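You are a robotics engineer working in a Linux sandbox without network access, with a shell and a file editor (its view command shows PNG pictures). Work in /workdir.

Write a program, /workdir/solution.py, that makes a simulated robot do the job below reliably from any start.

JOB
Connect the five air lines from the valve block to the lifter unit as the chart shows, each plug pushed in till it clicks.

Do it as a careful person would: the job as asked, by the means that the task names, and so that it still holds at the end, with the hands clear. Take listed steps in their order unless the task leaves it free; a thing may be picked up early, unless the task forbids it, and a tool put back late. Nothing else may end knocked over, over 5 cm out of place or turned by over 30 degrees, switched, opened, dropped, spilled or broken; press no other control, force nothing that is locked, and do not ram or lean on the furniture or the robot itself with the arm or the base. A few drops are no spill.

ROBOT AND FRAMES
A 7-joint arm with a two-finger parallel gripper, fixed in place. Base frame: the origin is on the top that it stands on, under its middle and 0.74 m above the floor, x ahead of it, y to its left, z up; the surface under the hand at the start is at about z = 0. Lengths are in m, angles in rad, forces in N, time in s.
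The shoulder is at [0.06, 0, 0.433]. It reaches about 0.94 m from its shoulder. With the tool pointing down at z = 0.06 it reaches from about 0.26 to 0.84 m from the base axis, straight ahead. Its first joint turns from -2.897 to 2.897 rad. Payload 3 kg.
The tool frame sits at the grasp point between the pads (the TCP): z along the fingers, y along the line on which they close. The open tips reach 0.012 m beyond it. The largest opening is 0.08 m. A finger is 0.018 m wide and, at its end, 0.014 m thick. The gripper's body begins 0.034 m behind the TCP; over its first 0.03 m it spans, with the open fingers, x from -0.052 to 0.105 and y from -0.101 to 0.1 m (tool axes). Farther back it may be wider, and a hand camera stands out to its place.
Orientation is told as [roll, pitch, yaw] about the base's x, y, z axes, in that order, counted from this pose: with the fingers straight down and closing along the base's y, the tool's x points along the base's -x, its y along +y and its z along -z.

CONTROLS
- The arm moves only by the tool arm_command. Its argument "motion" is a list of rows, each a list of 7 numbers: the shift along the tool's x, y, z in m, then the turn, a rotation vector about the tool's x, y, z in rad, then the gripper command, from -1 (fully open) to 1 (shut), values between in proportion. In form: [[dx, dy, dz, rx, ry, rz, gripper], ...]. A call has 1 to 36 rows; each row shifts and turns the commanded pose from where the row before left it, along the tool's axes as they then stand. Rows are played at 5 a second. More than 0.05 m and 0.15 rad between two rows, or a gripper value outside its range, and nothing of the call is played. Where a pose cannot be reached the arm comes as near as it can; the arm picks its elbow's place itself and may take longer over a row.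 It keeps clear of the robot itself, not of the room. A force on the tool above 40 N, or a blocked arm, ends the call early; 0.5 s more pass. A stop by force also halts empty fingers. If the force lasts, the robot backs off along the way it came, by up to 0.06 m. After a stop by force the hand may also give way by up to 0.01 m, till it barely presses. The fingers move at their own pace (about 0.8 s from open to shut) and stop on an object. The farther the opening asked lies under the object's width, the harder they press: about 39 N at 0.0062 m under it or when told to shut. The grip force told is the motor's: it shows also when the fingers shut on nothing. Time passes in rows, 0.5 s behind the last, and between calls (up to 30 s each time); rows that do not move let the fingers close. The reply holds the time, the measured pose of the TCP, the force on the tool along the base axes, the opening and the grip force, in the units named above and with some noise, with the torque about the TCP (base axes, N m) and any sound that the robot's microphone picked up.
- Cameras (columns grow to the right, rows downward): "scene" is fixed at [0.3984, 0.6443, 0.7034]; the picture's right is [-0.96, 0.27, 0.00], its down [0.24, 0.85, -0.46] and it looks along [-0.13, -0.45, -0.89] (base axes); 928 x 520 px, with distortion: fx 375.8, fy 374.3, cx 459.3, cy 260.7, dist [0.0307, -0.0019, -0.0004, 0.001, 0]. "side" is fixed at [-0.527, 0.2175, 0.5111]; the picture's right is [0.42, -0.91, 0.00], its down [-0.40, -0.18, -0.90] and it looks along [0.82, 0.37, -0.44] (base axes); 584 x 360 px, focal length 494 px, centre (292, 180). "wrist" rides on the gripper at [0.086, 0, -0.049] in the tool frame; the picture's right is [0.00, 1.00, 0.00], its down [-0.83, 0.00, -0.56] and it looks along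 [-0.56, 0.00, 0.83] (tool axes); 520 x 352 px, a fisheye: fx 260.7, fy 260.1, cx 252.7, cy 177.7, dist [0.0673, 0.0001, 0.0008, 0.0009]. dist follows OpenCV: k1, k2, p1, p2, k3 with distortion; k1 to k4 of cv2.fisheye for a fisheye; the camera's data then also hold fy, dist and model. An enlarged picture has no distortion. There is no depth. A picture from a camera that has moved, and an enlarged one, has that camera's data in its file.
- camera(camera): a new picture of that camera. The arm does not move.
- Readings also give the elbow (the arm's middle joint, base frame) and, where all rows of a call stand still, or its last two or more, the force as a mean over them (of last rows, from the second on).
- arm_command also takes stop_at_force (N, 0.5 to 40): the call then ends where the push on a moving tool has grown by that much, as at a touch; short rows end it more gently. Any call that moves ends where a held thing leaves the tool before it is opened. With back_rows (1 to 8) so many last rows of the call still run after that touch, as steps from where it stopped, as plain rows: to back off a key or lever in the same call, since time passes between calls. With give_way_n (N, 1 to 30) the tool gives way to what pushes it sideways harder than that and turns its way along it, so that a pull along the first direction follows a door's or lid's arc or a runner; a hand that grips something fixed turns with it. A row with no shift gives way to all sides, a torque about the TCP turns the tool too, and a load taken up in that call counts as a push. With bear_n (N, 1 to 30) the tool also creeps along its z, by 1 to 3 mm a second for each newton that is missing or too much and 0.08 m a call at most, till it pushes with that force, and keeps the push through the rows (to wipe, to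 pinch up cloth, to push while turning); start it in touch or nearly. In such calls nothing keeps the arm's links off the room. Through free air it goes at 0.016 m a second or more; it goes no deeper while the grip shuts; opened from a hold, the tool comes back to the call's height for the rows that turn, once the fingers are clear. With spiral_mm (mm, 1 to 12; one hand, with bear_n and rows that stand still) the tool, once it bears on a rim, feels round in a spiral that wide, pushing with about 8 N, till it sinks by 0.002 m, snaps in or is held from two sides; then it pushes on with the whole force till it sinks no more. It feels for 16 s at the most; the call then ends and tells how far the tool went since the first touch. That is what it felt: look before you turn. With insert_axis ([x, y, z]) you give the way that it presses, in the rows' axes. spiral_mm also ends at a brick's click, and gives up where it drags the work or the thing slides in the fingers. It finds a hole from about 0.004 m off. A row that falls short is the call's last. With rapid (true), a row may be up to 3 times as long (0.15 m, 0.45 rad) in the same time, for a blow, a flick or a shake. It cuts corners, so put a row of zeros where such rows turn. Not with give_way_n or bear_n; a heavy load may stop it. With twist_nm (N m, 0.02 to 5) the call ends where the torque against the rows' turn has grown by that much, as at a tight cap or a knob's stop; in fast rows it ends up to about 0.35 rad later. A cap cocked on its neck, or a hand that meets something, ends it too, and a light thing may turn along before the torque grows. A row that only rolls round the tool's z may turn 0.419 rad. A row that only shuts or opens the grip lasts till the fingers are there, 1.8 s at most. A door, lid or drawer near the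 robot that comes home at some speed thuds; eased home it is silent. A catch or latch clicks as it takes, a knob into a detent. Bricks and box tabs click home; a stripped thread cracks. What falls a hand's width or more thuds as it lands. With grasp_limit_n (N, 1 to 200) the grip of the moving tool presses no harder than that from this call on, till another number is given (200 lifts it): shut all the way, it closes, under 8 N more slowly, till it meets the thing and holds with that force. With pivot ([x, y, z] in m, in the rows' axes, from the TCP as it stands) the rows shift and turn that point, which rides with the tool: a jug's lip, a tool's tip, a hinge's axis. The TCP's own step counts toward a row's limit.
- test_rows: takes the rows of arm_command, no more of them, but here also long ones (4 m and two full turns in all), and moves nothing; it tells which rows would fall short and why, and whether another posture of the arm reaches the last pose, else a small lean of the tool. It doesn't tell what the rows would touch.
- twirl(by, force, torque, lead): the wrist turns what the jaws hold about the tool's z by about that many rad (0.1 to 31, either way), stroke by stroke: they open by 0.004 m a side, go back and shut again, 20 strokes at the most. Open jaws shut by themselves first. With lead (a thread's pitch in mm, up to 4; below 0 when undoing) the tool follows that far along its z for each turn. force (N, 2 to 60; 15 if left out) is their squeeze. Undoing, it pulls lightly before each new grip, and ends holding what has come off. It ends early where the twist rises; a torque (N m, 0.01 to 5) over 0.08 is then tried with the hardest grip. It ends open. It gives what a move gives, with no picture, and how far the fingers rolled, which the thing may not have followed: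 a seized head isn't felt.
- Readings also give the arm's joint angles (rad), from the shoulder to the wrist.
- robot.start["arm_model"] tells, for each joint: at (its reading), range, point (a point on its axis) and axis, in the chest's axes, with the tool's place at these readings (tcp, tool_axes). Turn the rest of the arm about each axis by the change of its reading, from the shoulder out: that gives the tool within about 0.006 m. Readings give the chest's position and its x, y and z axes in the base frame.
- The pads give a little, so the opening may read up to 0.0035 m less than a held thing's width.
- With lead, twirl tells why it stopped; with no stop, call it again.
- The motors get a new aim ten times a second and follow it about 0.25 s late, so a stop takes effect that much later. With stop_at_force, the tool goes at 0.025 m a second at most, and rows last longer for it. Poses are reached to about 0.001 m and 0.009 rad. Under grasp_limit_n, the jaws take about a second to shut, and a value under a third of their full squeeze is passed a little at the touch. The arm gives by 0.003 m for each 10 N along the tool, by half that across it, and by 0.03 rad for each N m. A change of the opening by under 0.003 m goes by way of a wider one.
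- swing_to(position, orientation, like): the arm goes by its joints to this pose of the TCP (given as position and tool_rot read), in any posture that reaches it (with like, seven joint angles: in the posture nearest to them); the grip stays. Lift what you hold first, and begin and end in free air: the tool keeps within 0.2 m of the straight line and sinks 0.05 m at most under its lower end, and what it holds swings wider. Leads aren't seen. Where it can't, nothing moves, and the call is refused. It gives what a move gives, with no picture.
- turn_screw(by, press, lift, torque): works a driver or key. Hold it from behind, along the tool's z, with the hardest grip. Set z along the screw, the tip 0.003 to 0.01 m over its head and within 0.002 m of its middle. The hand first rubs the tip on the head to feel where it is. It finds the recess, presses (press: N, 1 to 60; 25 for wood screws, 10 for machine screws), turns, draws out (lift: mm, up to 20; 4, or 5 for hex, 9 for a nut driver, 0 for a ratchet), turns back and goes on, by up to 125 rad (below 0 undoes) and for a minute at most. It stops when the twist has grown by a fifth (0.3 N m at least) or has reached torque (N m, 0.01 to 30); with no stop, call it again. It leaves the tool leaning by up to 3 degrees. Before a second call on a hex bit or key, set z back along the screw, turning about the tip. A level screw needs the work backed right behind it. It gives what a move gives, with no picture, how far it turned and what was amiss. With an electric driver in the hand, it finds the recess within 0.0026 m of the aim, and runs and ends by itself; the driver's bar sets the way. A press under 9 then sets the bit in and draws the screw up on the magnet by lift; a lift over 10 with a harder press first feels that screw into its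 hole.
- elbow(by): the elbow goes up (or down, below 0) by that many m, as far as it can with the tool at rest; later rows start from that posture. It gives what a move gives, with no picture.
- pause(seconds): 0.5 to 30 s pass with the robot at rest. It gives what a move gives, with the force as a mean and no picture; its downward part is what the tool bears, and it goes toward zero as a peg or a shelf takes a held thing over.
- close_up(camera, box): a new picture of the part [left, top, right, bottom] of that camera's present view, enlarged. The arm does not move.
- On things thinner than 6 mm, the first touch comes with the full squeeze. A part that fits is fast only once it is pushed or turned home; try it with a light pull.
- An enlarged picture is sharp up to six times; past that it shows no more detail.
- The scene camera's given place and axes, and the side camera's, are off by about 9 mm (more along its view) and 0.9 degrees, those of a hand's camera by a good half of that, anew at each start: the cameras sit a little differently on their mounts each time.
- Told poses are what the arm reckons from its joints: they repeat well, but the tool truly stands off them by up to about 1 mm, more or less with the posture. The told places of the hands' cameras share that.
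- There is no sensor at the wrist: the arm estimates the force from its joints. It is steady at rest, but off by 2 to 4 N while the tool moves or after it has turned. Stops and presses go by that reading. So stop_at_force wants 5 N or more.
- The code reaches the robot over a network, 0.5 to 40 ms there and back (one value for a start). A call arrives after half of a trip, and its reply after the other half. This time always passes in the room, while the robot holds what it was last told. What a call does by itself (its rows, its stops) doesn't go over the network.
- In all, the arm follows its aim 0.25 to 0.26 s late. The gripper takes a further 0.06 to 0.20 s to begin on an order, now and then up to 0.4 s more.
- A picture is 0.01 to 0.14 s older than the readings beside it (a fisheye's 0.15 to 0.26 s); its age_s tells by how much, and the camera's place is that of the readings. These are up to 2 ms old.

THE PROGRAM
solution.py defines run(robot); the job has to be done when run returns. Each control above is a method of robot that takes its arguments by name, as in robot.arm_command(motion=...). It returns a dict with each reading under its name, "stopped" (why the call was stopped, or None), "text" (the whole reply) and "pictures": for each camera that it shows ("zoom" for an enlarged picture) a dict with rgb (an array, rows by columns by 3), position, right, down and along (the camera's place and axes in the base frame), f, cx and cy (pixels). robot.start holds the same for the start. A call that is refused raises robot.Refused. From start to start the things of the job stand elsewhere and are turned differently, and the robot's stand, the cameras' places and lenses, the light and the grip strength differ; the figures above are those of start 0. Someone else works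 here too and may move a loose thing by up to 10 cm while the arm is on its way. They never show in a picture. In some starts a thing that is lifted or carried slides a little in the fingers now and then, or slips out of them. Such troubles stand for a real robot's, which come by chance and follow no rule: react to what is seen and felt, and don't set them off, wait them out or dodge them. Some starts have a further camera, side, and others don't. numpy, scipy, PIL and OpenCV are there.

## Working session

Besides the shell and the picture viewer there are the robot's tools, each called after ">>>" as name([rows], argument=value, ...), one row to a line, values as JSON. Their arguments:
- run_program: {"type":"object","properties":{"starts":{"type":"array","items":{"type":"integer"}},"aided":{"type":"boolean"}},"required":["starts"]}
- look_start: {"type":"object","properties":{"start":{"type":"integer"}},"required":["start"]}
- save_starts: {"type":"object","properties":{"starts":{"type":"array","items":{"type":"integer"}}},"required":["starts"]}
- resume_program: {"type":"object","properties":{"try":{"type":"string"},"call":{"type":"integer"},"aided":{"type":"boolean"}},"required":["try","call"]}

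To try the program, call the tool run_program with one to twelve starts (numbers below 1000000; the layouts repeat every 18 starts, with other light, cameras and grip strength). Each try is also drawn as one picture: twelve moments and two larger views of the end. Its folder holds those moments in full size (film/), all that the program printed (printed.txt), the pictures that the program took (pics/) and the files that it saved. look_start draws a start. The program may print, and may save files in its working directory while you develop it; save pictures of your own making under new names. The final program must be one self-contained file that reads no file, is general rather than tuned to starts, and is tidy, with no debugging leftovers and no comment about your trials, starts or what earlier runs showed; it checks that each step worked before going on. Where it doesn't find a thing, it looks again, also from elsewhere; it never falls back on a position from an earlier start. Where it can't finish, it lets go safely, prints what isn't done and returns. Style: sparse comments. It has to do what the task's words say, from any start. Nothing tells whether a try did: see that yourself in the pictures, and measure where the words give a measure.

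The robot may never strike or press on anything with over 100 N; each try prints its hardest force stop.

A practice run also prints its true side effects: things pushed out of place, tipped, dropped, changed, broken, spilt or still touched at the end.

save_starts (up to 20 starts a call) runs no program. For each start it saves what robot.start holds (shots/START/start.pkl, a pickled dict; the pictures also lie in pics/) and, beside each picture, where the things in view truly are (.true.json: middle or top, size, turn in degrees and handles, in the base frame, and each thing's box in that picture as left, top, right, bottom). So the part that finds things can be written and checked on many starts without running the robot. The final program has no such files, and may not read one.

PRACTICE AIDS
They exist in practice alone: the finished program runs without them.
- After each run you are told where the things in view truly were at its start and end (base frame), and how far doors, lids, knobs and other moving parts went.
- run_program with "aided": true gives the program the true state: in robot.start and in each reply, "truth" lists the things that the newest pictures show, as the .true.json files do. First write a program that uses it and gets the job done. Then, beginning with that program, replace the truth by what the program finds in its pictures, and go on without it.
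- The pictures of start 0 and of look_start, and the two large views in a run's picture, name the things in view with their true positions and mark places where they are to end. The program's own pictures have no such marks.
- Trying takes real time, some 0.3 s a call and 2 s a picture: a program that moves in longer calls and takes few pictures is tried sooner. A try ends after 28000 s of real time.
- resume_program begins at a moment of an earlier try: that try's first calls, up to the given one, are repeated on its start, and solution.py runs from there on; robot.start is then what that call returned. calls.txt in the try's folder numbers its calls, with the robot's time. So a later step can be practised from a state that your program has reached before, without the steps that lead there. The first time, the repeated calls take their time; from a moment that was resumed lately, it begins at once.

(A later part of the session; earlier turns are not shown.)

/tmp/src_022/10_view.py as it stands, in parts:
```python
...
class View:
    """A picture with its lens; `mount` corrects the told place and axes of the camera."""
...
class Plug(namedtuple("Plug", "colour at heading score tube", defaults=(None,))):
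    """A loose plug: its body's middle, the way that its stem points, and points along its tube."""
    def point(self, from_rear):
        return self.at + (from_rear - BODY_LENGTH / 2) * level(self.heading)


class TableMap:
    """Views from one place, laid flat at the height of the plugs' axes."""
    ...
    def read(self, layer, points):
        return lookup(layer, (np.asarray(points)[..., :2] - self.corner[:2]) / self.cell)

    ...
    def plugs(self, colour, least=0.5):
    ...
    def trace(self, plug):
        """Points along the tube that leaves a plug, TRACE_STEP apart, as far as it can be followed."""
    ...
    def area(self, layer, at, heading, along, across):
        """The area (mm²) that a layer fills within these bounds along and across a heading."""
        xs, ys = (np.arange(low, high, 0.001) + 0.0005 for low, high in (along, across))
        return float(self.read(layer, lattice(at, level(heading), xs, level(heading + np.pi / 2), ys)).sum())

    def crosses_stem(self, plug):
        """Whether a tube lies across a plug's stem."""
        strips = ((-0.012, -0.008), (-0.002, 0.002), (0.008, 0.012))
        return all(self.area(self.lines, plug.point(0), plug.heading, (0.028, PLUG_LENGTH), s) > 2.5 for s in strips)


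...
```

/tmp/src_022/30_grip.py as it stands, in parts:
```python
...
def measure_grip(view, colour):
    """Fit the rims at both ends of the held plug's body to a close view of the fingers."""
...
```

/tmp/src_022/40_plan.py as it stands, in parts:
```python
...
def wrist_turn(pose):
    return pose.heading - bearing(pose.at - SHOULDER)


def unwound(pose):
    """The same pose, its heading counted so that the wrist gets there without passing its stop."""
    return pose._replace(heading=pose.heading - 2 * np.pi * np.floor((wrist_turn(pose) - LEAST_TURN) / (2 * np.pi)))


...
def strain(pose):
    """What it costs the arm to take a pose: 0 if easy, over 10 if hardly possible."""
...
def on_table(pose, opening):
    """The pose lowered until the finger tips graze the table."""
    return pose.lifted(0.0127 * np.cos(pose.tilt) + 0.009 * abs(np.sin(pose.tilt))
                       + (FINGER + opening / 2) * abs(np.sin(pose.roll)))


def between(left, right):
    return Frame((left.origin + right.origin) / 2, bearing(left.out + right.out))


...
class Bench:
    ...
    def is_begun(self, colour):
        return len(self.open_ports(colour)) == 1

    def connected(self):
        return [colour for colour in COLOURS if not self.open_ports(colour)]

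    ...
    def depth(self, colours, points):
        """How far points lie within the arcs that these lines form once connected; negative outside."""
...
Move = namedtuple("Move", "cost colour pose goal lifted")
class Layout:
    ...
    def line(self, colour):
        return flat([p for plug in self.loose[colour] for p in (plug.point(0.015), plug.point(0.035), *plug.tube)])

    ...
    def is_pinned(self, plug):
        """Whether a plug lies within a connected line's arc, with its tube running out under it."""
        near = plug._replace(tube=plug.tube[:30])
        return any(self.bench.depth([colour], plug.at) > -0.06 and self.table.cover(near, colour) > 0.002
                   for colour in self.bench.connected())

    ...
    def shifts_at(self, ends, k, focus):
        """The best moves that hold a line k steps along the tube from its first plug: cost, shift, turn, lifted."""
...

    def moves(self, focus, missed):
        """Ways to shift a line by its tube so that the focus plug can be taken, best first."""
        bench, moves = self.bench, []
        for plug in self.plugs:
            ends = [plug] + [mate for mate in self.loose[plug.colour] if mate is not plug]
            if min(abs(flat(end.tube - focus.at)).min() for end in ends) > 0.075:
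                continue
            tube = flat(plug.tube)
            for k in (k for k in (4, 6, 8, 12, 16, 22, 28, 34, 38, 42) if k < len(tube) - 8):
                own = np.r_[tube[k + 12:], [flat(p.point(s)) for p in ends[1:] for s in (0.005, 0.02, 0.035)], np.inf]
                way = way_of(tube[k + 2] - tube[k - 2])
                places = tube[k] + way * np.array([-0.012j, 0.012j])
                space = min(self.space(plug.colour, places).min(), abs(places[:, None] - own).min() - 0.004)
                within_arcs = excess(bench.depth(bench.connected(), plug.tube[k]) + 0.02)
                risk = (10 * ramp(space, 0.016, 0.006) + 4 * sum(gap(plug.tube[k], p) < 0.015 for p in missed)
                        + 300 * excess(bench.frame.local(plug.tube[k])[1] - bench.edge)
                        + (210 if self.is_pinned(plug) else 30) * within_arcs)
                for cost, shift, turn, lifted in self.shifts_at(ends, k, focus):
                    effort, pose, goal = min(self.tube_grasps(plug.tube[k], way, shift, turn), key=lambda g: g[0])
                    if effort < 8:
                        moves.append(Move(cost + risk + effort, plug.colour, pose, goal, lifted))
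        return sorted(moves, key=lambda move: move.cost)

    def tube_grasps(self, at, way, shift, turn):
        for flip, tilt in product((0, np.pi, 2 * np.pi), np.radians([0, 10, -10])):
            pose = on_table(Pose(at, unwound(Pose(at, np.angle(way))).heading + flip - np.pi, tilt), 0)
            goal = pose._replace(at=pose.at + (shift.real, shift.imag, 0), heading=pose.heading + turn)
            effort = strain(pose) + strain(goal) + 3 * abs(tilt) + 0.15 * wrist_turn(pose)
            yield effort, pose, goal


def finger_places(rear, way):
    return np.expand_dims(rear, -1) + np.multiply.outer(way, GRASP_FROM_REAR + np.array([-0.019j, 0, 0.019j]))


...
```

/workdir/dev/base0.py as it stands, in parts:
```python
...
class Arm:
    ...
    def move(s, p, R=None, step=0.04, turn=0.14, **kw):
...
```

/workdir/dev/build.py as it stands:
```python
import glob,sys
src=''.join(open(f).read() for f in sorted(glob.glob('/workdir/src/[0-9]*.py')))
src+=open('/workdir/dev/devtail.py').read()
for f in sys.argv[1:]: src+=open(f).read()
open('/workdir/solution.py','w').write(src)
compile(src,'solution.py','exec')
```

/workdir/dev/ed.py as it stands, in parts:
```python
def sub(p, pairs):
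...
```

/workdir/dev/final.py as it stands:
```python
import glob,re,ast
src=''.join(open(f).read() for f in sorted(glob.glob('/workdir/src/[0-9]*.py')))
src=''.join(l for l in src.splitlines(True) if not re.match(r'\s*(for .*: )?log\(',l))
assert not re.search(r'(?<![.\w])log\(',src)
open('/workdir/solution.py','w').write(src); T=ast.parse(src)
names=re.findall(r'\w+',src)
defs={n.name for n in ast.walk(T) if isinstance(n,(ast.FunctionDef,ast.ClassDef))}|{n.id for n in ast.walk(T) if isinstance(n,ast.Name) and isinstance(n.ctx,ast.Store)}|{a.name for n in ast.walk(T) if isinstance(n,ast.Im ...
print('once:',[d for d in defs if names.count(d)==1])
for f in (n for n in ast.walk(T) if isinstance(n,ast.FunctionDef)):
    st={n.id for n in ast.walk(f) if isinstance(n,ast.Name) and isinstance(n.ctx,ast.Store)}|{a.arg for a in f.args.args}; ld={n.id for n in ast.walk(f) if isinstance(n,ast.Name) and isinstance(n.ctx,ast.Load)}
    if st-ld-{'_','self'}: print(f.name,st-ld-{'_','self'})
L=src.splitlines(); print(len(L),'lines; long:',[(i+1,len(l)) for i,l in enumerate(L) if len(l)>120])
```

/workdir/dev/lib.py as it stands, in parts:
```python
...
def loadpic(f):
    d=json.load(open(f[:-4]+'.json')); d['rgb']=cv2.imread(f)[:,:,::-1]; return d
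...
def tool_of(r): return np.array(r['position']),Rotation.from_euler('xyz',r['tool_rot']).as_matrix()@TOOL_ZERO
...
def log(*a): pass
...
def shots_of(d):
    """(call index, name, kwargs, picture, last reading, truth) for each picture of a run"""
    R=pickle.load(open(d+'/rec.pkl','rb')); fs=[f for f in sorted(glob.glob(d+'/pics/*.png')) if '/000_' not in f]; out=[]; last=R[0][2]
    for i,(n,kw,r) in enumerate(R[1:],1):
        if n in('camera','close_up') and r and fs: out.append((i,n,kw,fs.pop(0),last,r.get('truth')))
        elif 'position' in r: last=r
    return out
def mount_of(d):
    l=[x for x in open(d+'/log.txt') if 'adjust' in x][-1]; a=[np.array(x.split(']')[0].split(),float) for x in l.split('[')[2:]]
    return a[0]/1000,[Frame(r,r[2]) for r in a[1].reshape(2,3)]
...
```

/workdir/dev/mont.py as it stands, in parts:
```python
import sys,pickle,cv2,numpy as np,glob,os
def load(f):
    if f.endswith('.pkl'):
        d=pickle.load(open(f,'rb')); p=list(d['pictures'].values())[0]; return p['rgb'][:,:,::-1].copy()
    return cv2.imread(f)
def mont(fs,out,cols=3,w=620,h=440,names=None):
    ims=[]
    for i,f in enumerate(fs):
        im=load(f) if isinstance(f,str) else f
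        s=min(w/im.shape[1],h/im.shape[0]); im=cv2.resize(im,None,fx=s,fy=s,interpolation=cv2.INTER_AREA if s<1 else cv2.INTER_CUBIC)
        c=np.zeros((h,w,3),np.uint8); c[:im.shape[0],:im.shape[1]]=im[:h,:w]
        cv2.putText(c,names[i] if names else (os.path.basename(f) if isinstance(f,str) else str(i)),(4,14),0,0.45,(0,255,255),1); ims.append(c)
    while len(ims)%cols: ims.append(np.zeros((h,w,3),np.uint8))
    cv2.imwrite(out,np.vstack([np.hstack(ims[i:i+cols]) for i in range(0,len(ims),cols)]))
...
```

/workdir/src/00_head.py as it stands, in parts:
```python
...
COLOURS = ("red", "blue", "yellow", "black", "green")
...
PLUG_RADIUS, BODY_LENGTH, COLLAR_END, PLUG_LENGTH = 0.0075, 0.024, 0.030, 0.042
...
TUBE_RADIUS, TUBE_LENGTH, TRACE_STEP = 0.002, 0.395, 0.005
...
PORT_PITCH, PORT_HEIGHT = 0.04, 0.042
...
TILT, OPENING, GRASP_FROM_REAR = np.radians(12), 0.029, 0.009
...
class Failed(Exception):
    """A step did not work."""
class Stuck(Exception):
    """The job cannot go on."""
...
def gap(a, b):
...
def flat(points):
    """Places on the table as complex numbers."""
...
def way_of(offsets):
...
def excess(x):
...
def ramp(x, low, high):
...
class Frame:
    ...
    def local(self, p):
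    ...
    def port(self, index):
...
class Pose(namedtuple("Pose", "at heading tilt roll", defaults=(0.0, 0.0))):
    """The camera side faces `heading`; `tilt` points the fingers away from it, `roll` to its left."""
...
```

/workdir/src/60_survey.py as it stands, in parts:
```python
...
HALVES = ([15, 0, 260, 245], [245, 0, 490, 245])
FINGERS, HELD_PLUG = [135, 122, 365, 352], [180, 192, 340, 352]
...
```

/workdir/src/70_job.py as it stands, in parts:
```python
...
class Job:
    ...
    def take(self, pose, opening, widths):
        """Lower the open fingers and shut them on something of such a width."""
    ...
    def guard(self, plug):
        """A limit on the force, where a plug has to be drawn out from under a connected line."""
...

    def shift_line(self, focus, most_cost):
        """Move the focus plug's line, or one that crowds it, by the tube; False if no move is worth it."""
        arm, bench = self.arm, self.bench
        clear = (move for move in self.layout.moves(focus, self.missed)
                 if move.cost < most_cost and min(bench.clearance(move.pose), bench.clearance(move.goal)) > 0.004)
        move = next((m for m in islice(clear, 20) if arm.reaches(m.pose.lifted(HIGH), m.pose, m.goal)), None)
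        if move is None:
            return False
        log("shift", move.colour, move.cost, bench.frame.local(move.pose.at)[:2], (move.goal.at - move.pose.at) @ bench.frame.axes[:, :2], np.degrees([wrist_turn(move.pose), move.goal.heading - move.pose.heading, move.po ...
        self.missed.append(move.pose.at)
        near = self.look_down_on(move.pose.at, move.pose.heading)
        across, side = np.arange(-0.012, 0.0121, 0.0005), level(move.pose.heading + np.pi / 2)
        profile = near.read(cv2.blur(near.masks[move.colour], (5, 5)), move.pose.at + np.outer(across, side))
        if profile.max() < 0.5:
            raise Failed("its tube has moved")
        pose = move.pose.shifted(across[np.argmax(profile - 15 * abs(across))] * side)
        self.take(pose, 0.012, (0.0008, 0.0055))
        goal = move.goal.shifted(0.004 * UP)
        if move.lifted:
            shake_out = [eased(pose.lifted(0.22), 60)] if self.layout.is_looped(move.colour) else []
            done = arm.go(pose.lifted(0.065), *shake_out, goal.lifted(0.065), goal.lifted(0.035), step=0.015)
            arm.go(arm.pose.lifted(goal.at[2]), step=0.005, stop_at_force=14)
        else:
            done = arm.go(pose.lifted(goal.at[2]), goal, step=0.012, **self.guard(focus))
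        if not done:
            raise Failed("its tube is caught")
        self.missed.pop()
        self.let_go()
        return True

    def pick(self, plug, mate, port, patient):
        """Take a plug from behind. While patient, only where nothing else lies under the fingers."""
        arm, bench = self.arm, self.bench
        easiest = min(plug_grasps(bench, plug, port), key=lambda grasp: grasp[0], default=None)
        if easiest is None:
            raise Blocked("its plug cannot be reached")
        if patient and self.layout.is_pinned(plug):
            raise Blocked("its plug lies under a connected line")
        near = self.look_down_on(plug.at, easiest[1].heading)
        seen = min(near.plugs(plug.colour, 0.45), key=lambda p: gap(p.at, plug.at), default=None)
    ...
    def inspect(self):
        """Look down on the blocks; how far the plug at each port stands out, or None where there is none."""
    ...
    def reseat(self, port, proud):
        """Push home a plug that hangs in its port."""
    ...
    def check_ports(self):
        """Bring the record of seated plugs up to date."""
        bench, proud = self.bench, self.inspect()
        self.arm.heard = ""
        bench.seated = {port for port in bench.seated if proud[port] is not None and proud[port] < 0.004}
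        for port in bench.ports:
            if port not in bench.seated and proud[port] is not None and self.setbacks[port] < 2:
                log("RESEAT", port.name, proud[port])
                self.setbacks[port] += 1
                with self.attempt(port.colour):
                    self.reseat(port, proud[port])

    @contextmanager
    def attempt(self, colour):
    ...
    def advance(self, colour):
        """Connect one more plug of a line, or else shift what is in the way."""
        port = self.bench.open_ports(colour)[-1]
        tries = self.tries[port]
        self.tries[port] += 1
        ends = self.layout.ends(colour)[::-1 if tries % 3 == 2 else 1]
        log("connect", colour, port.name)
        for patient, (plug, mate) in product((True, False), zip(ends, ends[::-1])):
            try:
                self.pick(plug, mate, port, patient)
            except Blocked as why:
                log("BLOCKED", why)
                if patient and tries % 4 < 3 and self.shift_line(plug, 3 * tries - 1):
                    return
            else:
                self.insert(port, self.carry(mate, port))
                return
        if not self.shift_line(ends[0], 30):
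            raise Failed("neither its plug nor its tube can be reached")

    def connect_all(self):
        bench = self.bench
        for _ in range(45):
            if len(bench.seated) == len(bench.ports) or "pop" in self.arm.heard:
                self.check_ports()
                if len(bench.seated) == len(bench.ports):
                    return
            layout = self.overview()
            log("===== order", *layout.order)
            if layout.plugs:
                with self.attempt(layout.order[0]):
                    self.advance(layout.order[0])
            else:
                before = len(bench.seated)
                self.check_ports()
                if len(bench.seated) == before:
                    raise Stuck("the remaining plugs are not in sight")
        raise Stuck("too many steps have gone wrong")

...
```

View /workdir/v/m.png

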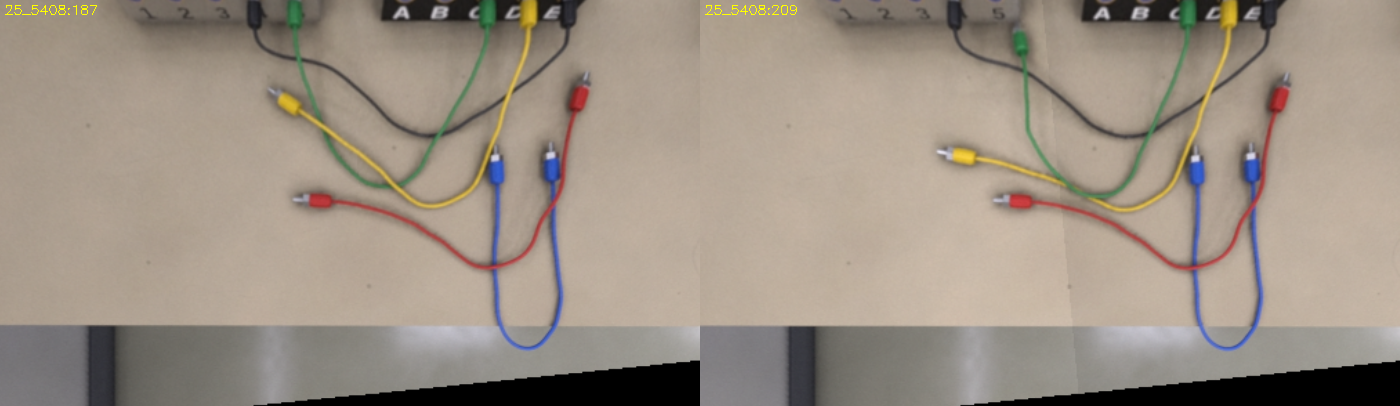

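```bash
cd /workdir && cp -r src /tmp/src_031 && cd dev && python - <<'E'
from ed import sub
sub('10_view.py',[('''    def crosses_stem(self, plug):
''','''    def is_near(self, colours, point):
        """Whether fingers that shut at this point might catch a line of one of these colours."""
        return any(self.area(self.masks[c] ** 2, point, 0.0, (-0.017, 0.017), (-0.017, 0.017)) > 20 for c in colours)

    def crosses_stem(self, plug):
''')])
sub('40_plan.py',[(('    def moves(self, focus, missed):','    def tube_grasps('),'''    def risk(self, colour, at, way, missed, own=np.inf):
        """How likely taking a tube at this point is to go wrong; `own` are other parts of the same line."""
        bench, places = self.bench, flat(at) + way * np.array([-0.012j, 0.012j])
        space = min(self.space(colour, places).min(), abs(places[:, None] - own).min() - 0.004)
        return (10 * ramp(space, 0.016, 0.006) + 4 * sum(gap(at, p) < 0.015 for p in missed)
                + 300 * excess(bench.frame.local(at)[1] - bench.edge) + 500 * self.table.is_near(bench.connected(), at))

    def moves(self, focus, missed):
        """Ways to shift a line by its tube so that the focus plug can be taken."""
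        bench = self.bench
        for plug in self.plugs:
            ends = [plug] + [mate for mate in self.loose[plug.colour] if mate is not plug]
            if min(abs(flat(end.tube - focus.at)).min() for end in ends) > 0.075:
                continue
            tube = flat(plug.tube)
            for k in (k for k in (4, 6, 8, 12, 16, 22, 28, 34, 38, 42) if k < len(tube) - 8):
                own = np.r_[tube[k + 12:], [flat(p.point(s)) for p in ends[1:] for s in (0.005, 0.02, 0.035)], np.inf]
                at, way = plug.tube[k], way_of(tube[k + 2] - tube[k - 2])
                risk = self.risk(plug.colour, at, way, missed, own)
                risk += (210 if self.is_pinned(plug) else 30) * excess(bench.depth(bench.connected(), at) + 0.02)
                for cost, shift, turn, lifted in self.shifts_at(ends, k, focus):
                    effort, pose, goal = tube_grasp(at, way, shift, turn)
                    if effort < 8:
                        yield Move(cost + risk + effort, plug.colour, pose, goal, lifted)

    def rescues(self, port, missed):
        """Ways to draw the other plug of the line in this port back into sight, by its tube."""
        eye, root = self.table.eye, port.point(COLLAR_END)
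        shown = eye + (port.point(0.018) - eye) * (eye[2] - PLUG_RADIUS) / (eye[2] - PORT_HEIGHT)
        tube = self.table.trace(Plug(port.colour, shown, port.heading + np.pi, 1.0))
        aim = way_of(flat(self.bench.frame.point(-0.1 if port.side else 0.1, 0.2) - root))
        for k in range(24, len(tube) - 6):
            way = way_of(flat(tube[k + 2] - tube[k - 2]))
            shift = flat(root - tube[k]) + 0.75 * k * TRACE_STEP * aim
            effort, pose, goal = tube_grasp(tube[k], way, shift, np.angle(aim / way))
            yield Move(self.risk(port.colour, tube[k], way, missed) + effort - 0.2 * k, port.colour, pose, goal, True)

'''),(('    def tube_grasps(','def finger_places'),'''
def tube_grasp(at, way, shift, turn):
    """The easiest way to take a tube at a point and to shift and turn it: effort, pose and goal."""
    grasps = []
    for flip, tilt in product((0, np.pi, 2 * np.pi), np.radians([0, 10, -10])):
        pose = on_table(Pose(at, unwound(Pose(at, np.angle(way))).heading + flip - np.pi, tilt), 0)
        goal = pose._replace(at=pose.at + (shift.real, shift.imag, 0), heading=pose.heading + turn)
        grasps.append((strain(pose) + strain(goal) + 3 * abs(tilt) + 0.15 * wrist_turn(pose), pose, goal))
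    return min(grasps, key=lambda grasp: grasp[0])


''')])
sub('70_job.py',[('''    def shift_line(self, focus, most_cost):
        """Move the focus plug's line, or one that crowds it, by the tube; False if no move is worth it."""
        arm, bench = self.arm, self.bench
        clear = (move for move in self.layout.moves(focus, self.missed)
''','''    def shift_line(self, moves, most_cost, **guard):
        """Move a line by its tube in the best of these ways; False if none is worth it."""
        arm, bench = self.arm, self.bench
        clear = (move for move in sorted(moves, key=lambda move: move.cost)
'''),
('''        self.take(pose, 0.012, (0.0008, 0.0055))
''','''        if near.is_near(bench.connected(), pose.at):
            raise Failed("a connected line lies against its tube")
        self.take(pose, 0.012, (0.0008, 0.0055))
'''),
('step=0.012, **self.guard(focus))','step=0.012, **guard)'),
('''    def pick(self, plug, mate, port, patient):
''','''    def make_room(self, plug, most_cost):
        return self.shift_line(self.layout.moves(plug, self.missed), most_cost, **self.guard(plug))

    def pick(self, plug, mate, port, patient):
'''),
('self.shift_line(plug, 3 * tries - 1)','self.make_room(plug, 3 * tries - 1)'),
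('self.shift_line(ends[0], 30)','self.make_room(ends[0], 30)'),
(('            if layout.plugs:\n','        raise Stuck("too many'),'''            lost = [port for port in bench.ports if port in bench.seated and bench.is_begun(port.colour)
                    and not layout.loose[port.colour] and self.tries[port.colour] < 4]
            if (lost or not layout.plugs) and self.check_ports():
                continue
            if lost:
                self.tries[lost[0].colour] += 1
                log("RESCUE")
                with self.attempt(lost[0].colour):
                    self.shift_line(layout.rescues(lost[0], self.missed), 10)
            elif layout.plugs:
                with self.attempt(layout.order[0]):
                    self.advance(layout.order[0])
            else:
                raise Stuck("the remaining plugs are not in sight")
'''),
('''        """Bring the record of seated plugs up to date."""
        bench, proud = self.bench, self.inspect()
''','''        """Bring the record of seated plugs up to date; True if it changes."""
        bench, before, proud = self.bench, self.bench.seated, self.inspect()
'''),
('bench.seated = {port for port in bench.seated if','bench.seated = {port for port in before if'),
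('''                    self.reseat(port, proud[port])
''','''                    self.reseat(port, proud[port])
        return bench.seated != before
''')])
E
cat > t13.py <<'E'
from lib import *
# false alarms of is_near: area of each colour near tube points far from that colour's traced line
import random
random.seed(1); out={c:[] for c in COLOURS}; hit={c:[] for c in COLOURS}
for d in sorted(glob.glob('/workdir/runs/02[45]_*')):
    try: S=shots_of(d); M,B=mount_of(d)
    except Exception: continue
    f=between(*B)
    O=[(a,b) for a,b in zip(S,S[1:]) if a[2].get('box')==HALVES[0] and a[0]>12][:1]
    for o in O:
        m=TableMap([View(loadpic(x[3]),M,tool_of(x[4])) for x in o],f.point(0,0.2),0.5,0.0013,B)
        P={c:[p._replace(tube=m.trace(p)) for p in m.plugs(c,0.55)[:2]] for c in COLOURS}
        if any(len(v)<2 for v in P.values()): continue
        for c in COLOURS:
            L=flat(np.concatenate([[p.point(0.01),p.point(0.02),p.point(0.04),*p.tube] for p in P[c]]))
            for k in COLOURS:
                if k==c: continue
                for q in P[k][0].tube[4:76:4]:
                    if f.local(q)[1]>0.29 or f.local(q)[1]<0.04: continue
                    dist=abs(L-flat(q)).min(); a=m.area(m.masks[c]**2,q,0.0,(-.017,.017),(-.017,.017))
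                    if dist>0.035: out[c].append(a)
                    elif dist<0.012: hit[c].append(a)
for c in COLOURS: print(c,len(out[c]),np.percentile(out[c],[50,95,99,100]).round(),len(hit[c]),np.percentile(hit[c],[0,5,50]).round())
E
python t13.py; python res.py 25_5401 3; cd ..; python dev/build.py dev/xr.py; sed -n 84,88p runs/025_start5401/calls.txt | cut -c1-100
```

```text
red 1046 [0. 0. 0. 0.] 61 [ 13.  71. 119.]
blue 1167 [0. 0. 0. 0.] 38 [ 34.  84. 124.]
yellow 1104 [0. 0. 0. 3.] 43 [ 27.  73. 144.]
black 1011 [ 0. 11. 25. 93.] 82 [ 62.  76. 127.]
green 1058 [0. 0. 0. 0.] 61 [  2.  26. 109.]
84 132.5 s swing_to
85 132.5 s close_up
86 132.6 s close_up
87 134.9 s arm_command
88 135.8 s swing_to
```

>>> resume_program(try="025_start5401", call=84)

```text
start 5401: the program ran to its end; ended at 279 s after 106 calls; force stops 0; side effects: none; picture: runs/032_start5401/film.png
truly, at the start (base frame, m): red air line middle [0.497, 0.32, 0.003]; red plug middle [0.569, 0.224, 0.008], turned -157.0 degrees; red plug middle [0.514, 0.201, 0.008], turned -157.0 degrees; blue air line middle [0.37, 0.282, 0.004]; blue plug middle [0.364, 0.157, 0.008], turned 146.0 degrees; blue plug middle [0.315, 0.191, 0.008], turned 146.0 degrees; yellow air line middle [0.729, 0.313, 0.004]; yellow plug middle [0.814, 0.23, 0.008], turned -149.0 degrees; yellow plug middle [0.763, 0.199, 0.008], turned -149.0 degrees; black air line middle [0.388, 0.349, 0.003]; black plug middle [0.453, 0.248, 0.008], turned -162.0 degrees; black plug middle [0.396, 0.229, 0.008], turned -162.0 degrees; green air line middle [0.671, 0.334, 0.004]; green plug middle [0.707, 0.219, 0.008], turned -179.0 degrees; green plug middle [0.647, 0.218, 0.008], turned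 -178.0 degrees; air line chart middle [0.456, -0.137, 0.133], turned -175.0 degrees
truly, at the end (base frame, m): red air line middle [0.609, 0.193, 0.021]; red plug middle [0.765, 0.114, 0.043], turned -179.0 degrees; red plug middle [0.455, 0.114, 0.042], turned 180.0 degrees; blue air line middle [0.37, 0.282, 0.004]; blue plug middle [0.364, 0.157, 0.008], turned 146.0 degrees; blue plug middle [0.315, 0.191, 0.008], turned 146.0 degrees; yellow air line middle [0.529, 0.192, 0.021]; yellow plug middle [0.685, 0.114, 0.042], turned 180.0 degrees; yellow plug middle [0.375, 0.114, 0.042], turned -180.0 degrees; black air line middle [0.388, 0.349, 0.003]; black plug middle [0.451, 0.247, 0.007], turned -162.0 degrees; black plug middle [0.396, 0.229, 0.008], turned -162.0 degrees; green air line middle [0.501, 0.257, 0.015]; green plug middle [0.415, 0.114, 0.042], turned 0.0 degrees; green plug middle [0.687, 0.266, 0.007], turned 86.0 degrees; air line chart middle [0.456, -0.137, 0.133], turned -175.0 degrees
Stopped: enough.
Not connected: blue, black, green.
```

```bash
cd /workdir && grep -v "plug \|seat \|soar\|^\[[0-9]* [0-9]*s\]      " runs/032_start5401/log.txt | cut -c1-160 | head -24; cd dev; python o.py 3 32_5401:30,52,75
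```

```text
[1 0s] adjust 0 rms mm 0 mount [-3.718 -0.089 -3.758 -5.642 -9.312  5.701] [0.684 0.105 1.571 0.414 0.105 1.57 ]
[17 141s] edge 0.334 0.1794 0.005546
[17 141s] MISSING plugs
[21 144s] MISSING plugs
[25 148s] MISSING plugs
[25 148s] ===== order green blue black
[29 153s] RESCUE
[30 153s] shift yellow -12.73 [0.118 0.332] [-0.154 -0.172] [178. -16.   0.] True
[35 164s] took 0.0028 0.5 -1.83 0.201
[44 179s] ===== order yellow green blue black
[44 179s] connect yellow 3
[47 184s] grasp 1.033  cost 0 [187.   0.] 0.029 0
[51 190s] took 0.0138 1.006 3.86 0.15
[54 196s] grip [ 2.8  0.4 -1. ] 0.0788 0.6146  port [-1.   0.   0.6] roll 0
[56 201s]    > the tool went since the first touch: [-0.0002, -0.008, 0.0003] | heard: snap | stopped in row 3: it sank and bears again, or is held from two sid
[56 201s] pushed [-0.6 24.8 51.2] [0.1 8.4 0.7]
[57 202s] given 0
[65 211s] ===== order green blue black
[65 211s] connect green C
[67 214s] BLOCKED another line lies against its plug
[68 214s] shift green -18.96 [-0.12  0.22] [-0.04  -0.006] [58. 35.  0.] True
[73 222s] took 0.0028 0.2 1.57 -0.236
[82 237s] ===== order green blue black
[82 237s] connect green C
```

View /workdir/v/m.png

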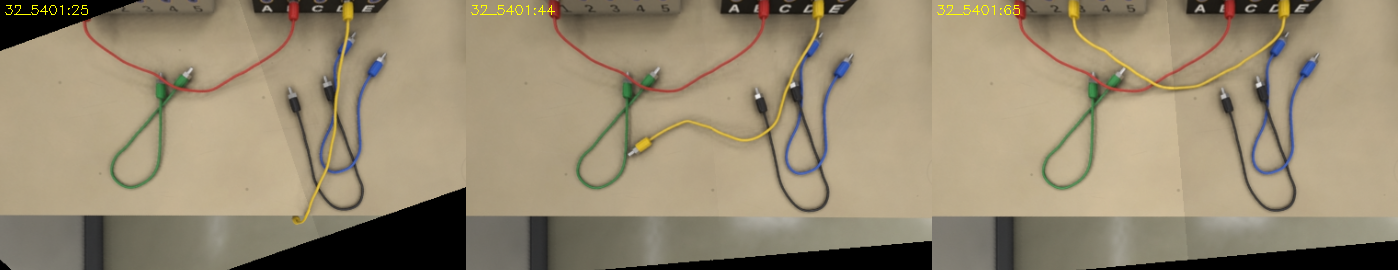

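```bash
cd /workdir && awk -F'[][ ]' '$2>=231 && $2<=345' runs/025_start5402/log.txt | grep -v "plug \|MISSING\|seat \|soar\|^\[[0-9]* [0-9]*s\]      " | cut -c1-200; cd dev; python g1.py 25_5402:242,246,250; cat ../src/30_grip.py
```

```text
[231 309s] ===== order yellow blue black
[231 309s] connect yellow D
[234 312s] grasp 1.006  cost 0 [63.  0.] 0.029 0
[237 318s] took 0.0133 -0.09368 -0.52 -0.445
[237 318s] landing [-0.1  0.2  0. ] 6.634e-06
[239 324s] top [ 1.02  0.31 -0.51  1.6  -0.06  1.2   1.25]
[242 332s] grip [-2.3  0.4 -5.6] 0.004882 0.4247  port [-1.3 -0.  -0. ] roll 0
[244 339s]    > the tool went since the first touch: [0.0003, -0.0084, -0.0026] | stopped in row 3: it sank and bears again, or is held from two sides
[244 339s] pushed [38.1 20.7 51.7] [-0.4  9.8  0.6]
[244 339s] NO CLICK
[246 342s] grip [-3.8 -0.3 -8. ] 0.2477 0.3713  port [-1.4  0.   0.1] roll 0
[248 362s]    > the tool went since the first touch: [0.0002, 0.0001, -0.0021]
[248 362s] pushed [38.5 20.8 54.2] [-0.6  6.9  1.9]
[248 362s] NO CLICK
[250 364s] grip [-3.8 -0.1 -8.2] -0.4737 0.3708  port [-1.2  0.   0.3] roll 0
[252 384s]    > the tool went since the first touch: [-0.0013, 0.0, -0.0004]
[252 384s] pushed [39.8 20.8 56.7] [-0.7  7.1  1.8]
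[252 384s] NO CLICK
[253 386s] FAILED yellow it did not click
[253 386s] put down [0.262 0.2   0.019]
[255 392s]    > stopped in row 4: the force on the tool changed by as much as was asked
[270 408s] ===== order yellow blue black
[270 408s] connect yellow D
[272 411s] BLOCKED another line lies against its plug
[273 411s] shift yellow -3.882 [0.056 0.236] [-0.039  0.008] [108.  35.   0.] True
[278 418s] took 0.0026 0.2 -0.49 0.061
[295 438s] ===== order yellow blue black
[295 438s] connect yellow D
[298 441s] grasp 0.8299  cost 0.2876 [76.  0.] 0.029 1.726
[301 446s] took 0.0135 -0.3937 -0.67 -0.251
[301 446s] landing [-0.1  0.2  0. ] 6.634e-06
[303 454s] top [ 1.34  0.41 -0.91  1.6   0.13  1.2   1.13]
[306 462s] grip [ 1.7 -0.3 -0.1] -12.77 0.6149  port None roll 0
[306 462s] FAILED yellow it sits badly in the fingers
[306 462s] put down [0.225 0.106 0.019]
[323 482s] ===== order yellow blue black
[323 482s] connect yellow D
[326 484s] grasp 0.8052  cost 0.4843 [47.  0.] 0.029 0.02441
[329 490s] took 0.0138 -0.09368 -1.02 -0.208
[329 490s] landing [-0.1  0.2  0. ] 6.634e-06
[331 498s] top [ 1.39  0.45 -0.99  1.6   0.19  1.21  1.1 ]
[334 505s] grip [ 1.1 -0.  -0.6] -0.5999 0.6504  port [-1.3  0.   0. ] roll 0
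[336 511s]    > the tool went since the first touch: [0.0004, -0.0086, -0.0001] | heard: snap | stopped in row 3: it sank and bears again, or is held from two sides
[336 511s] pushed [38.7 22.  49.7] [-1.2  7.2 -1. ]
[337 512s] given 0.1
# ---------------------------------------------------------------- the plug in the fingers

class Grip(namedtuple("Grip", "rear tilt fit", defaults=(0.0,))):
    """A held plug: the middle of its rear face in tool axes, and the hand's tilt that makes it level."""

    @property
    def axes(self):
        """Along the plug, across it and up, as rows in tool axes."""
        c, s = np.cos(self.tilt), np.sin(self.tilt)
        return np.array([[-c, 0, s], [0, 1, 0], [-s, 0, -c]])

    def pose(self, rear, heading, roll=0.0):
        """The pose that holds the plug level, with its rear face at that place and turned to `heading`."""
        pose = Pose(rear, heading, self.tilt, roll)
        return pose.shifted(-pose.axes @ self.rear)


USUAL_GRIP = Grip((-GRASP_FROM_REAR, 0, PLUG_RADIUS - ON_TABLE) @ Grip(None, TILT).axes, TILT)

# The body's circular edges: weight, distance from the rear face, radius, arc from the top, whether it is outline.
RIMS = ((0.1, 0.0, TUBE_RADIUS, (-100, 100), False), (0.15, 0.0, 0.0056, (-100, 100), False),
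        (0.2, 0.0019, 0.00725, (-70, 70), False), (0.3, 0.0019, 0.00725, (95, 265), True),
        (0.25, 0.0232, 0.00715, (-60, 60), True))
TINTS = {"red": (1, -1, 0), "blue": (-1, 0, 1), "yellow": (0.5, 0.5, -1),
         "black": (-0.3, -0.4, -0.3), "green": (-1, 1, 0)}


def measure_grip(view, colour):
    """Fit the rims at both ends of the held plug's body to a close view of the fingers."""
    at, axes = view.tool
    root = np.sqrt(view.rgb)
    tint = root @ np.float32(TINTS[colour])
    low, high = np.percentile(tint, (15, 40)) if colour == "black" else np.percentile(tint, 99) * np.r_[0.1, 0.3]
    layers = np.dstack([root.mean(-1), tint, ramp(tint, low, high)]).astype(np.float32)
    sight = unit(USUAL_GRIP.rear - CAMERA)
    ways = np.array([sight, [0, 1, 0], np.cross(sight, [0, 1, 0])]) / 1000

    def fits(guesses, width):
        image = cv2.GaussianBlur(layers, (0, 0), 5 * width * view.focal[0])
        rears = (USUAL_GRIP.rear + guesses[..., :3] @ ways)[..., None, :]
        tilts = (TILT + np.radians(guesses[..., 3]))[..., None, None]
        along = np.cos(tilts) * [-1, 0, 0] + np.sin(tilts) * [0, 0, 1]
        up, total = np.cross(along, [0, 1, 0]), 0
        for weight, ahead, radius, arc, outline in RIMS:
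            angles = np.radians(np.linspace(*arc, 28))[:, None]
            spokes = np.sin(angles) * [0, 1, 0] + np.cos(angles) * up
            rims = (rears + ahead * along + spokes * r for r in (radius - width, radius + width))
            inner, outer = (lookup(image, view.project(at + rim @ axes.T)) for rim in rims)
            step = inner - outer
            step = step[..., 1] * inner[..., 2] if outline else 3 * abs(step[..., 0]) * inner[..., 2] * outer[..., 2]
            total = total + weight * np.mean(step / (abs(step) + 1), axis=-1)
        return total - 0.012 * np.log1p((guesses[..., [0, 2, 3]] / (3, 3, 4)) ** 2).sum(-1)

    # A guess: mm along the line of sight, sideways and across it, and degrees of pitch.
    spans = (np.linspace(-s, s, n) for s, n in ((12, 9), (3, 7), (9, 23), (24, 13)))
    grid = np.stack(np.meshgrid(*spans), -1).reshape(-1, 4)
    grid = grid[np.argsort(-fits(grid, 0.0006))]
    seeds = np.concatenate([grid[np.unique(grid[:, k], return_index=True)[1]] for k in (0, 3)])
    noise = np.random.default_rng(0)
    for size in np.geomspace(1, 0.15, 9):
        guesses = seeds[:, None] + size * noise.normal(0, (1.5, 0.3, 0.5, 2.5), (len(seeds), 70, 4))
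        guesses[:, 0] = seeds
        scores = fits(guesses, 0.00018 + 0.0002 * size)
        seeds = guesses[range(len(seeds)), scores.argmax(1)]
    best = seeds[scores.max(1).argmax()]
    return Grip(USUAL_GRIP.rear + best[:3] @ ways, TILT + np.radians(best[3]), float(scores.max()))
```

View /workdir/v/m.png

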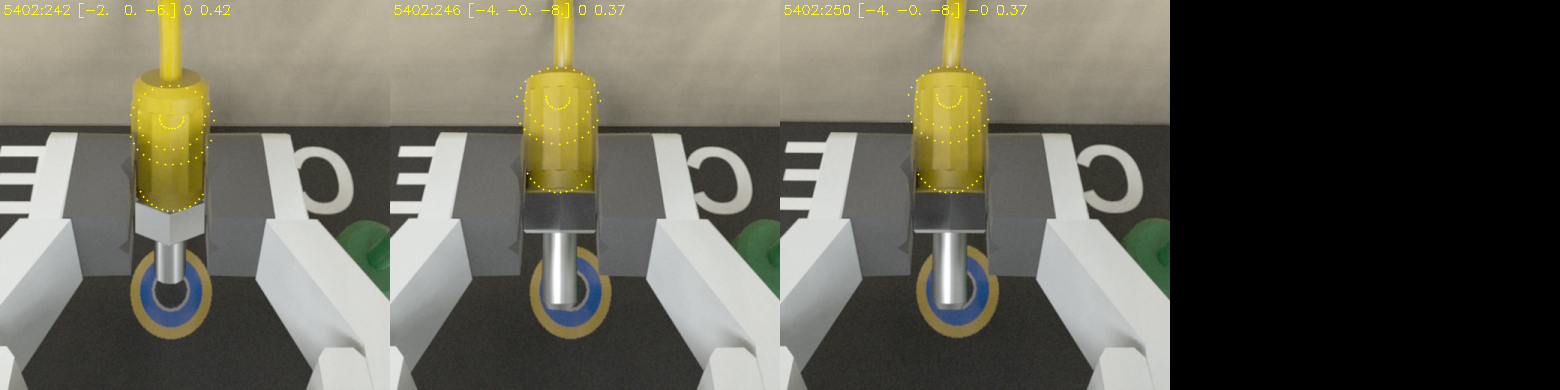

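```bash
cd /workdir/dev && sed -n 60,90p lib.py; cat > t14.py <<'E'
from lib import *
import re
R={c:[] for c in COLOURS}
for d in sorted(glob.glob('/workdir/runs/0[12][2-8]_*')):
    if int(d.split('/')[-1][:3])<17 or not os.path.exists(d+'/log.txt'): continue
    L=open(d+'/log.txt').read().splitlines(); c=None
    for i,l in enumerate(L):
        if '] connect' in l: c=l.split()[-2]
        m=re.match(r'\[(\d+) .*\] grip \[(.*?)\] (\S+) (\S+)',l)
        if m:
            ok=any('snap' in x for x in L[i+1:i+3])
            R[c].append((round(float(m[4]),2),ok,d.split('/')[-1][1:].replace('start','')+':'+m[1],round(float(m[3]))))
for c in COLOURS:
    r=sorted(R[c]); print(c,len(r),np.percentile([x[0] for x in r],[1,5,50]),r[:5],'FAIL',[x for x in r if not x[1]])
E
python t14.py
```

```text
    for d in sorted(glob.glob(pattern)):
        M,B=mount_of(d)
        for i,n,kw,f,last,T in shots_of(d):
            if n=='close_up' and 0.01<last['width']<0.018 and T:
                at,ax=tool_of(last); P=[t for t in T if 'plug' in t['name'] and np.linalg.norm(t['centre']-at)<0.03]
                if P: t=min(P,key=lambda t:np.linalg.norm(t['centre']-at)); out.append((f,View(loadpic(f),M,(at,ax)),t['name'].split()[0],t))
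    return out
red 110 [0.511 0.535 0.58 ] [(0.35, False, '18_23:142', -14), (0.51, True, '25_5410:197', 3), (0.52, True, '18_40:59', 0), (0.52, True, '22_1810:169', -4), (0.52, True, '24_1810:173', 1)] FAIL [(0.35, False, '18_23:142', -14), (0.57, False, '25_5417:39', -1), (0.6, False, '25_5408:152', -3), (0.6, False, '25_5408:156', -5)]
blue 119 [0.445 0.49  0.55 ] [(0.36, True, '25_5401:190', 0), (0.44, False, '17_24:243', -22), (0.47, True, '22_1801:188', -5), (0.48, True, '22_1813:277', -1), (0.48, True, '24_3614:238', 0)] FAIL [(0.44, False, '17_24:243', -22), (0.51, False, '22_1810:410', 1), (0.51, False, '22_1817:111', -15), (0.52, False, '22_1810:291', -10), (0.53, False, '18_23:221', 0), (0.53, False, '22_1810:359', 0), (0.54, False, '22_1810:376', 1), (0.54, False, '22_1810:393', 1), (0.54, False, '22_1810:723', 0), (0.55, False, '18_25:74', 0), (0.55, False, '18_25:78', 4), (0.55, False, '22_1810:329', 0), (0.55, False, '25_5413:271', 0)]
yellow 115 [0.377 0.547 0.61 ] [(0.37, False, '25_5402:246', 0), (0.37, False, '25_5402:250', 0), (0.42, False, '25_5402:242', 0), (0.52, True, '25_5410:154', -7), (0.54, True, '18_30:201', 5)] FAIL [(0.37, False, '25_5402:246', 0), (0.37, False, '25_5402:250', 0), (0.42, False, '25_5402:242', 0), (0.57, False, '18_29:204', 1), (0.58, False, '17_20:159', -7), (0.6, False, '24_3600:100', -5), (0.61, False, '25_5402:306', -13), (0.62, False, '22_1808:232', -3), (0.64, False, '18_27:185', 0)]
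black 118 [0.313 0.4   0.58 ] [(0.27, False, '22_1802:114', -1), (0.31, False, '22_1802:110', 0), (0.33, False, '22_1802:118', 0), (0.37, False, '18_40:111', -1), (0.39, False, '22_1802:87', 9)] FAIL [(0.27, False, '22_1802:114', -1), (0.31, False, '22_1802:110', 0), (0.33, False, '22_1802:118', 0), (0.37, False, '18_40:111', -1), (0.39, False, '22_1802:87', 9), (0.4, False, '22_1804:108', 16), (0.45, False, '22_1802:91', -9), (0.47, False, '24_1802:262', -7), (0.54, False, '24_3609:55', -19), (0.58, False, '17_19:286', -9), (0.61, False, '22_1817:197', -16), (0.62, False, '18_26:51', -2)]
green 117 [0.402 0.438 0.5  ] [(0.32, False, '25_5408:219', 16), (0.4, False, '22_1810:602', 16), (0.41, True, '17_32:145', -2), (0.41, True, '18_31:123', 7), (0.41, True, '25_5410:239', -1)] FAIL [(0.32, False, '25_5408:219', 16), (0.4, False, '22_1810:602', 16), (0.45, False, '22_1810:269', -1), (0.45, False, '22_1810:577', 11), (0.45, False, '22_1810:640', 11), (0.47, False, '22_1810:190', -10), (0.49, False, '22_1810:229', 0), (0.5, False, '22_1810:621', 1), (0.53, False, '22_1810:209', 1), (0.53, False, '22_1810:250', 0)]
```

```bash
cd /workdir/dev && cat g1.py; cat > t15.py <<'E'
from lib import *
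from multiprocessing import Pool
src=open('/workdir/src/30_grip.py').read(); i=src.index('def measure_grip')
exec(src[i:].replace('def measure_grip','def wide').replace('(24, 13)','(52, 27)'))
def job(d):
    out=[]
    try: M,B=mount_of(d)
    except Exception: return out
    cs=[(int(l[1:].split()[0]),l.split()[-2]) for l in open(d+'/log.txt') if '] connect' in l]
    for i,n,kw,f,last,T in shots_of(d):
        if kw.get('box')==HELD_PLUG:
            c=[x for k,x in cs if k<=i][-1]; v=View(loadpic(f),M,tool_of(last)); a=measure_grip(v,c); t=time.time(); b=wide(v,c); t=time.time()-t
            out.append((d[-9:],i,c,round(a.fit,2),round(b.fit,2),round(np.degrees(a.tilt-TILT)),round(np.degrees(b.tilt-TILT)),round(np.linalg.norm(a.rear-b.rear)*1000,1),round(t,1)))
    return out
with Pool(4) as p: R=sum(p.map(job,sorted(glob.glob('/workdir/runs/02[45]_*'))),[])
print(len(R))
for r in R:
    if abs(r[5]-r[6])>2 or r[7]>1: print(*r)
E
OMP_NUM_THREADS=1 timeout 560 python t15.py
```

```text
"""g1.py run:calls ... grip overlays"""
from lib import *
def fixed_view(d,x):
    M,B=mount_of(d); v=View(loadpic(x[3]),M,tool_of(x[4])); return v
def overlay(v,g):
    im=(255*(v.rgb/255)**0.6).astype(np.uint8)[:,:,::-1].copy(); at,ax=v.tool
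    for w,ahead,r,arc,o in RIMS:
        a=np.radians(np.linspace(*arc,28))[:,None]; P=g.rear+ahead*g.axes[0]+r*(np.sin(a)*g.axes[1]+np.cos(a)*g.axes[2])
        for p in v.project(at+P@ax.T)[::2]: cv2.circle(im,tuple(np.round(p).astype(int)),1,(0,255,255),-1)
    return im
def colour_at(d,call):
    return [l.split('connect ')[1].split()[0] for l in open(d+'/log.txt') if '] connect' in l and int(l[1:].split()[0])<=call][-1]
if __name__=='__main__':
  ims=[]
  for a in sys.argv[1:]:
    d,cs=a.split(':'); r,s=d.split('_'); d=f'/workdir/runs/{int(r):03d}_start{s}'; S=shots_of(d)
    for c in cs.split(','):
        x=[s for s in S if s[0]<=int(c)][-1]; v=fixed_view(d,x); g=measure_grip(v,colour_at(d,x[0])); im=cv2.resize(overlay(v,g),(390,390),interpolation=cv2.INTER_AREA)
        cv2.putText(im,f'{s}:{c} {((g.rear-USUAL_GRIP.rear)@USUAL_GRIP.axes.T*1000).round()} {np.degrees(g.tilt-TILT):.0f} {g.fit:.2f}',(3,14),0,.45,(0,255,255),1); ims.append(im)
  ims+=[0*ims[0]]*(-len(ims)%4); cv2.imwrite('/workdir/v/m.png',np.vstack([np.hstack(ims[i:i+4]) for i in range(0,len(ims),4)]))multiprocessing.pool.RemoteTraceback: 
"""
Traceback (most recent call last):
  File "/workdir/dev/t15.py", line 12, in job
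    c=[x for k,x in cs if k<=i][-1]; v=View(loadpic(f),M,tool_of(last)); a=measure_grip(v,c); t=time.time(); b=wide(v,c); t=time.time()-t
                                                                                                               ~~~~^^^^^
  File "<string>", line 30, in wide
  File "<string>", line 21, in fits
  File "<string>", line 21, in <genexpr>
  File "/workdir/src/00_head.py", line 125, in lookup
    out = cv2.remap(image, grid, None, cv2.INTER_LINEAR, borderMode=cv2.BORDER_REPLICATE)
cv2.error: OpenCV(4.12.0) /io/opencv/modules/imgproc/src/imgwarp.cpp:1713: error: (-215:Assertion failed) dst.cols < SHRT_MAX && dst.rows < SHRT_MAX && src.cols < SHRT_MAX && src.rows < SHRT_MAX in function 'remap'

"""

The above exception was the direct cause of the following exception:

Traceback (most recent call last):
  File "/workdir/dev/t15.py", line 15, in <module>
    with Pool(4) as p: R=sum(p.map(job,sorted(glob.glob('/workdir/runs/02[45]_*'))),[])
                             ~~~~~^^^^^^^^^^^^^^^^^^^^^^^^^^^^^^^^^^^^^^^^^^^^^^^^^
cv2.error: OpenCV(4.12.0) /io/opencv/modules/imgproc/src/imgwarp.cpp:1713: error: (-215:Assertion failed) dst.cols < SHRT_MAX && dst.rows < SHRT_MAX && src.cols < SHRT_MAX && src.rows < SHRT_MAX in function 'remap'
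```

```bash
cd /workdir/dev && sed -i 's/(52, 27)/(45, 21)/' t15.py && OMP_NUM_THREADS=1 timeout 570 python t15.py
```

```text
228
start3609 55 black 0.54 0.46 -19 -10 6.3 1.5
start3614 76 black 0.36 0.4 1 0 8.0 2.7
start5402 250 yellow 0.37 0.37 0 1 1.3 2.6
```

```bash
cd /workdir && python dev/final.py && python dev/build.py
```

```text
once: ['run']
1642 lines; long: []
```

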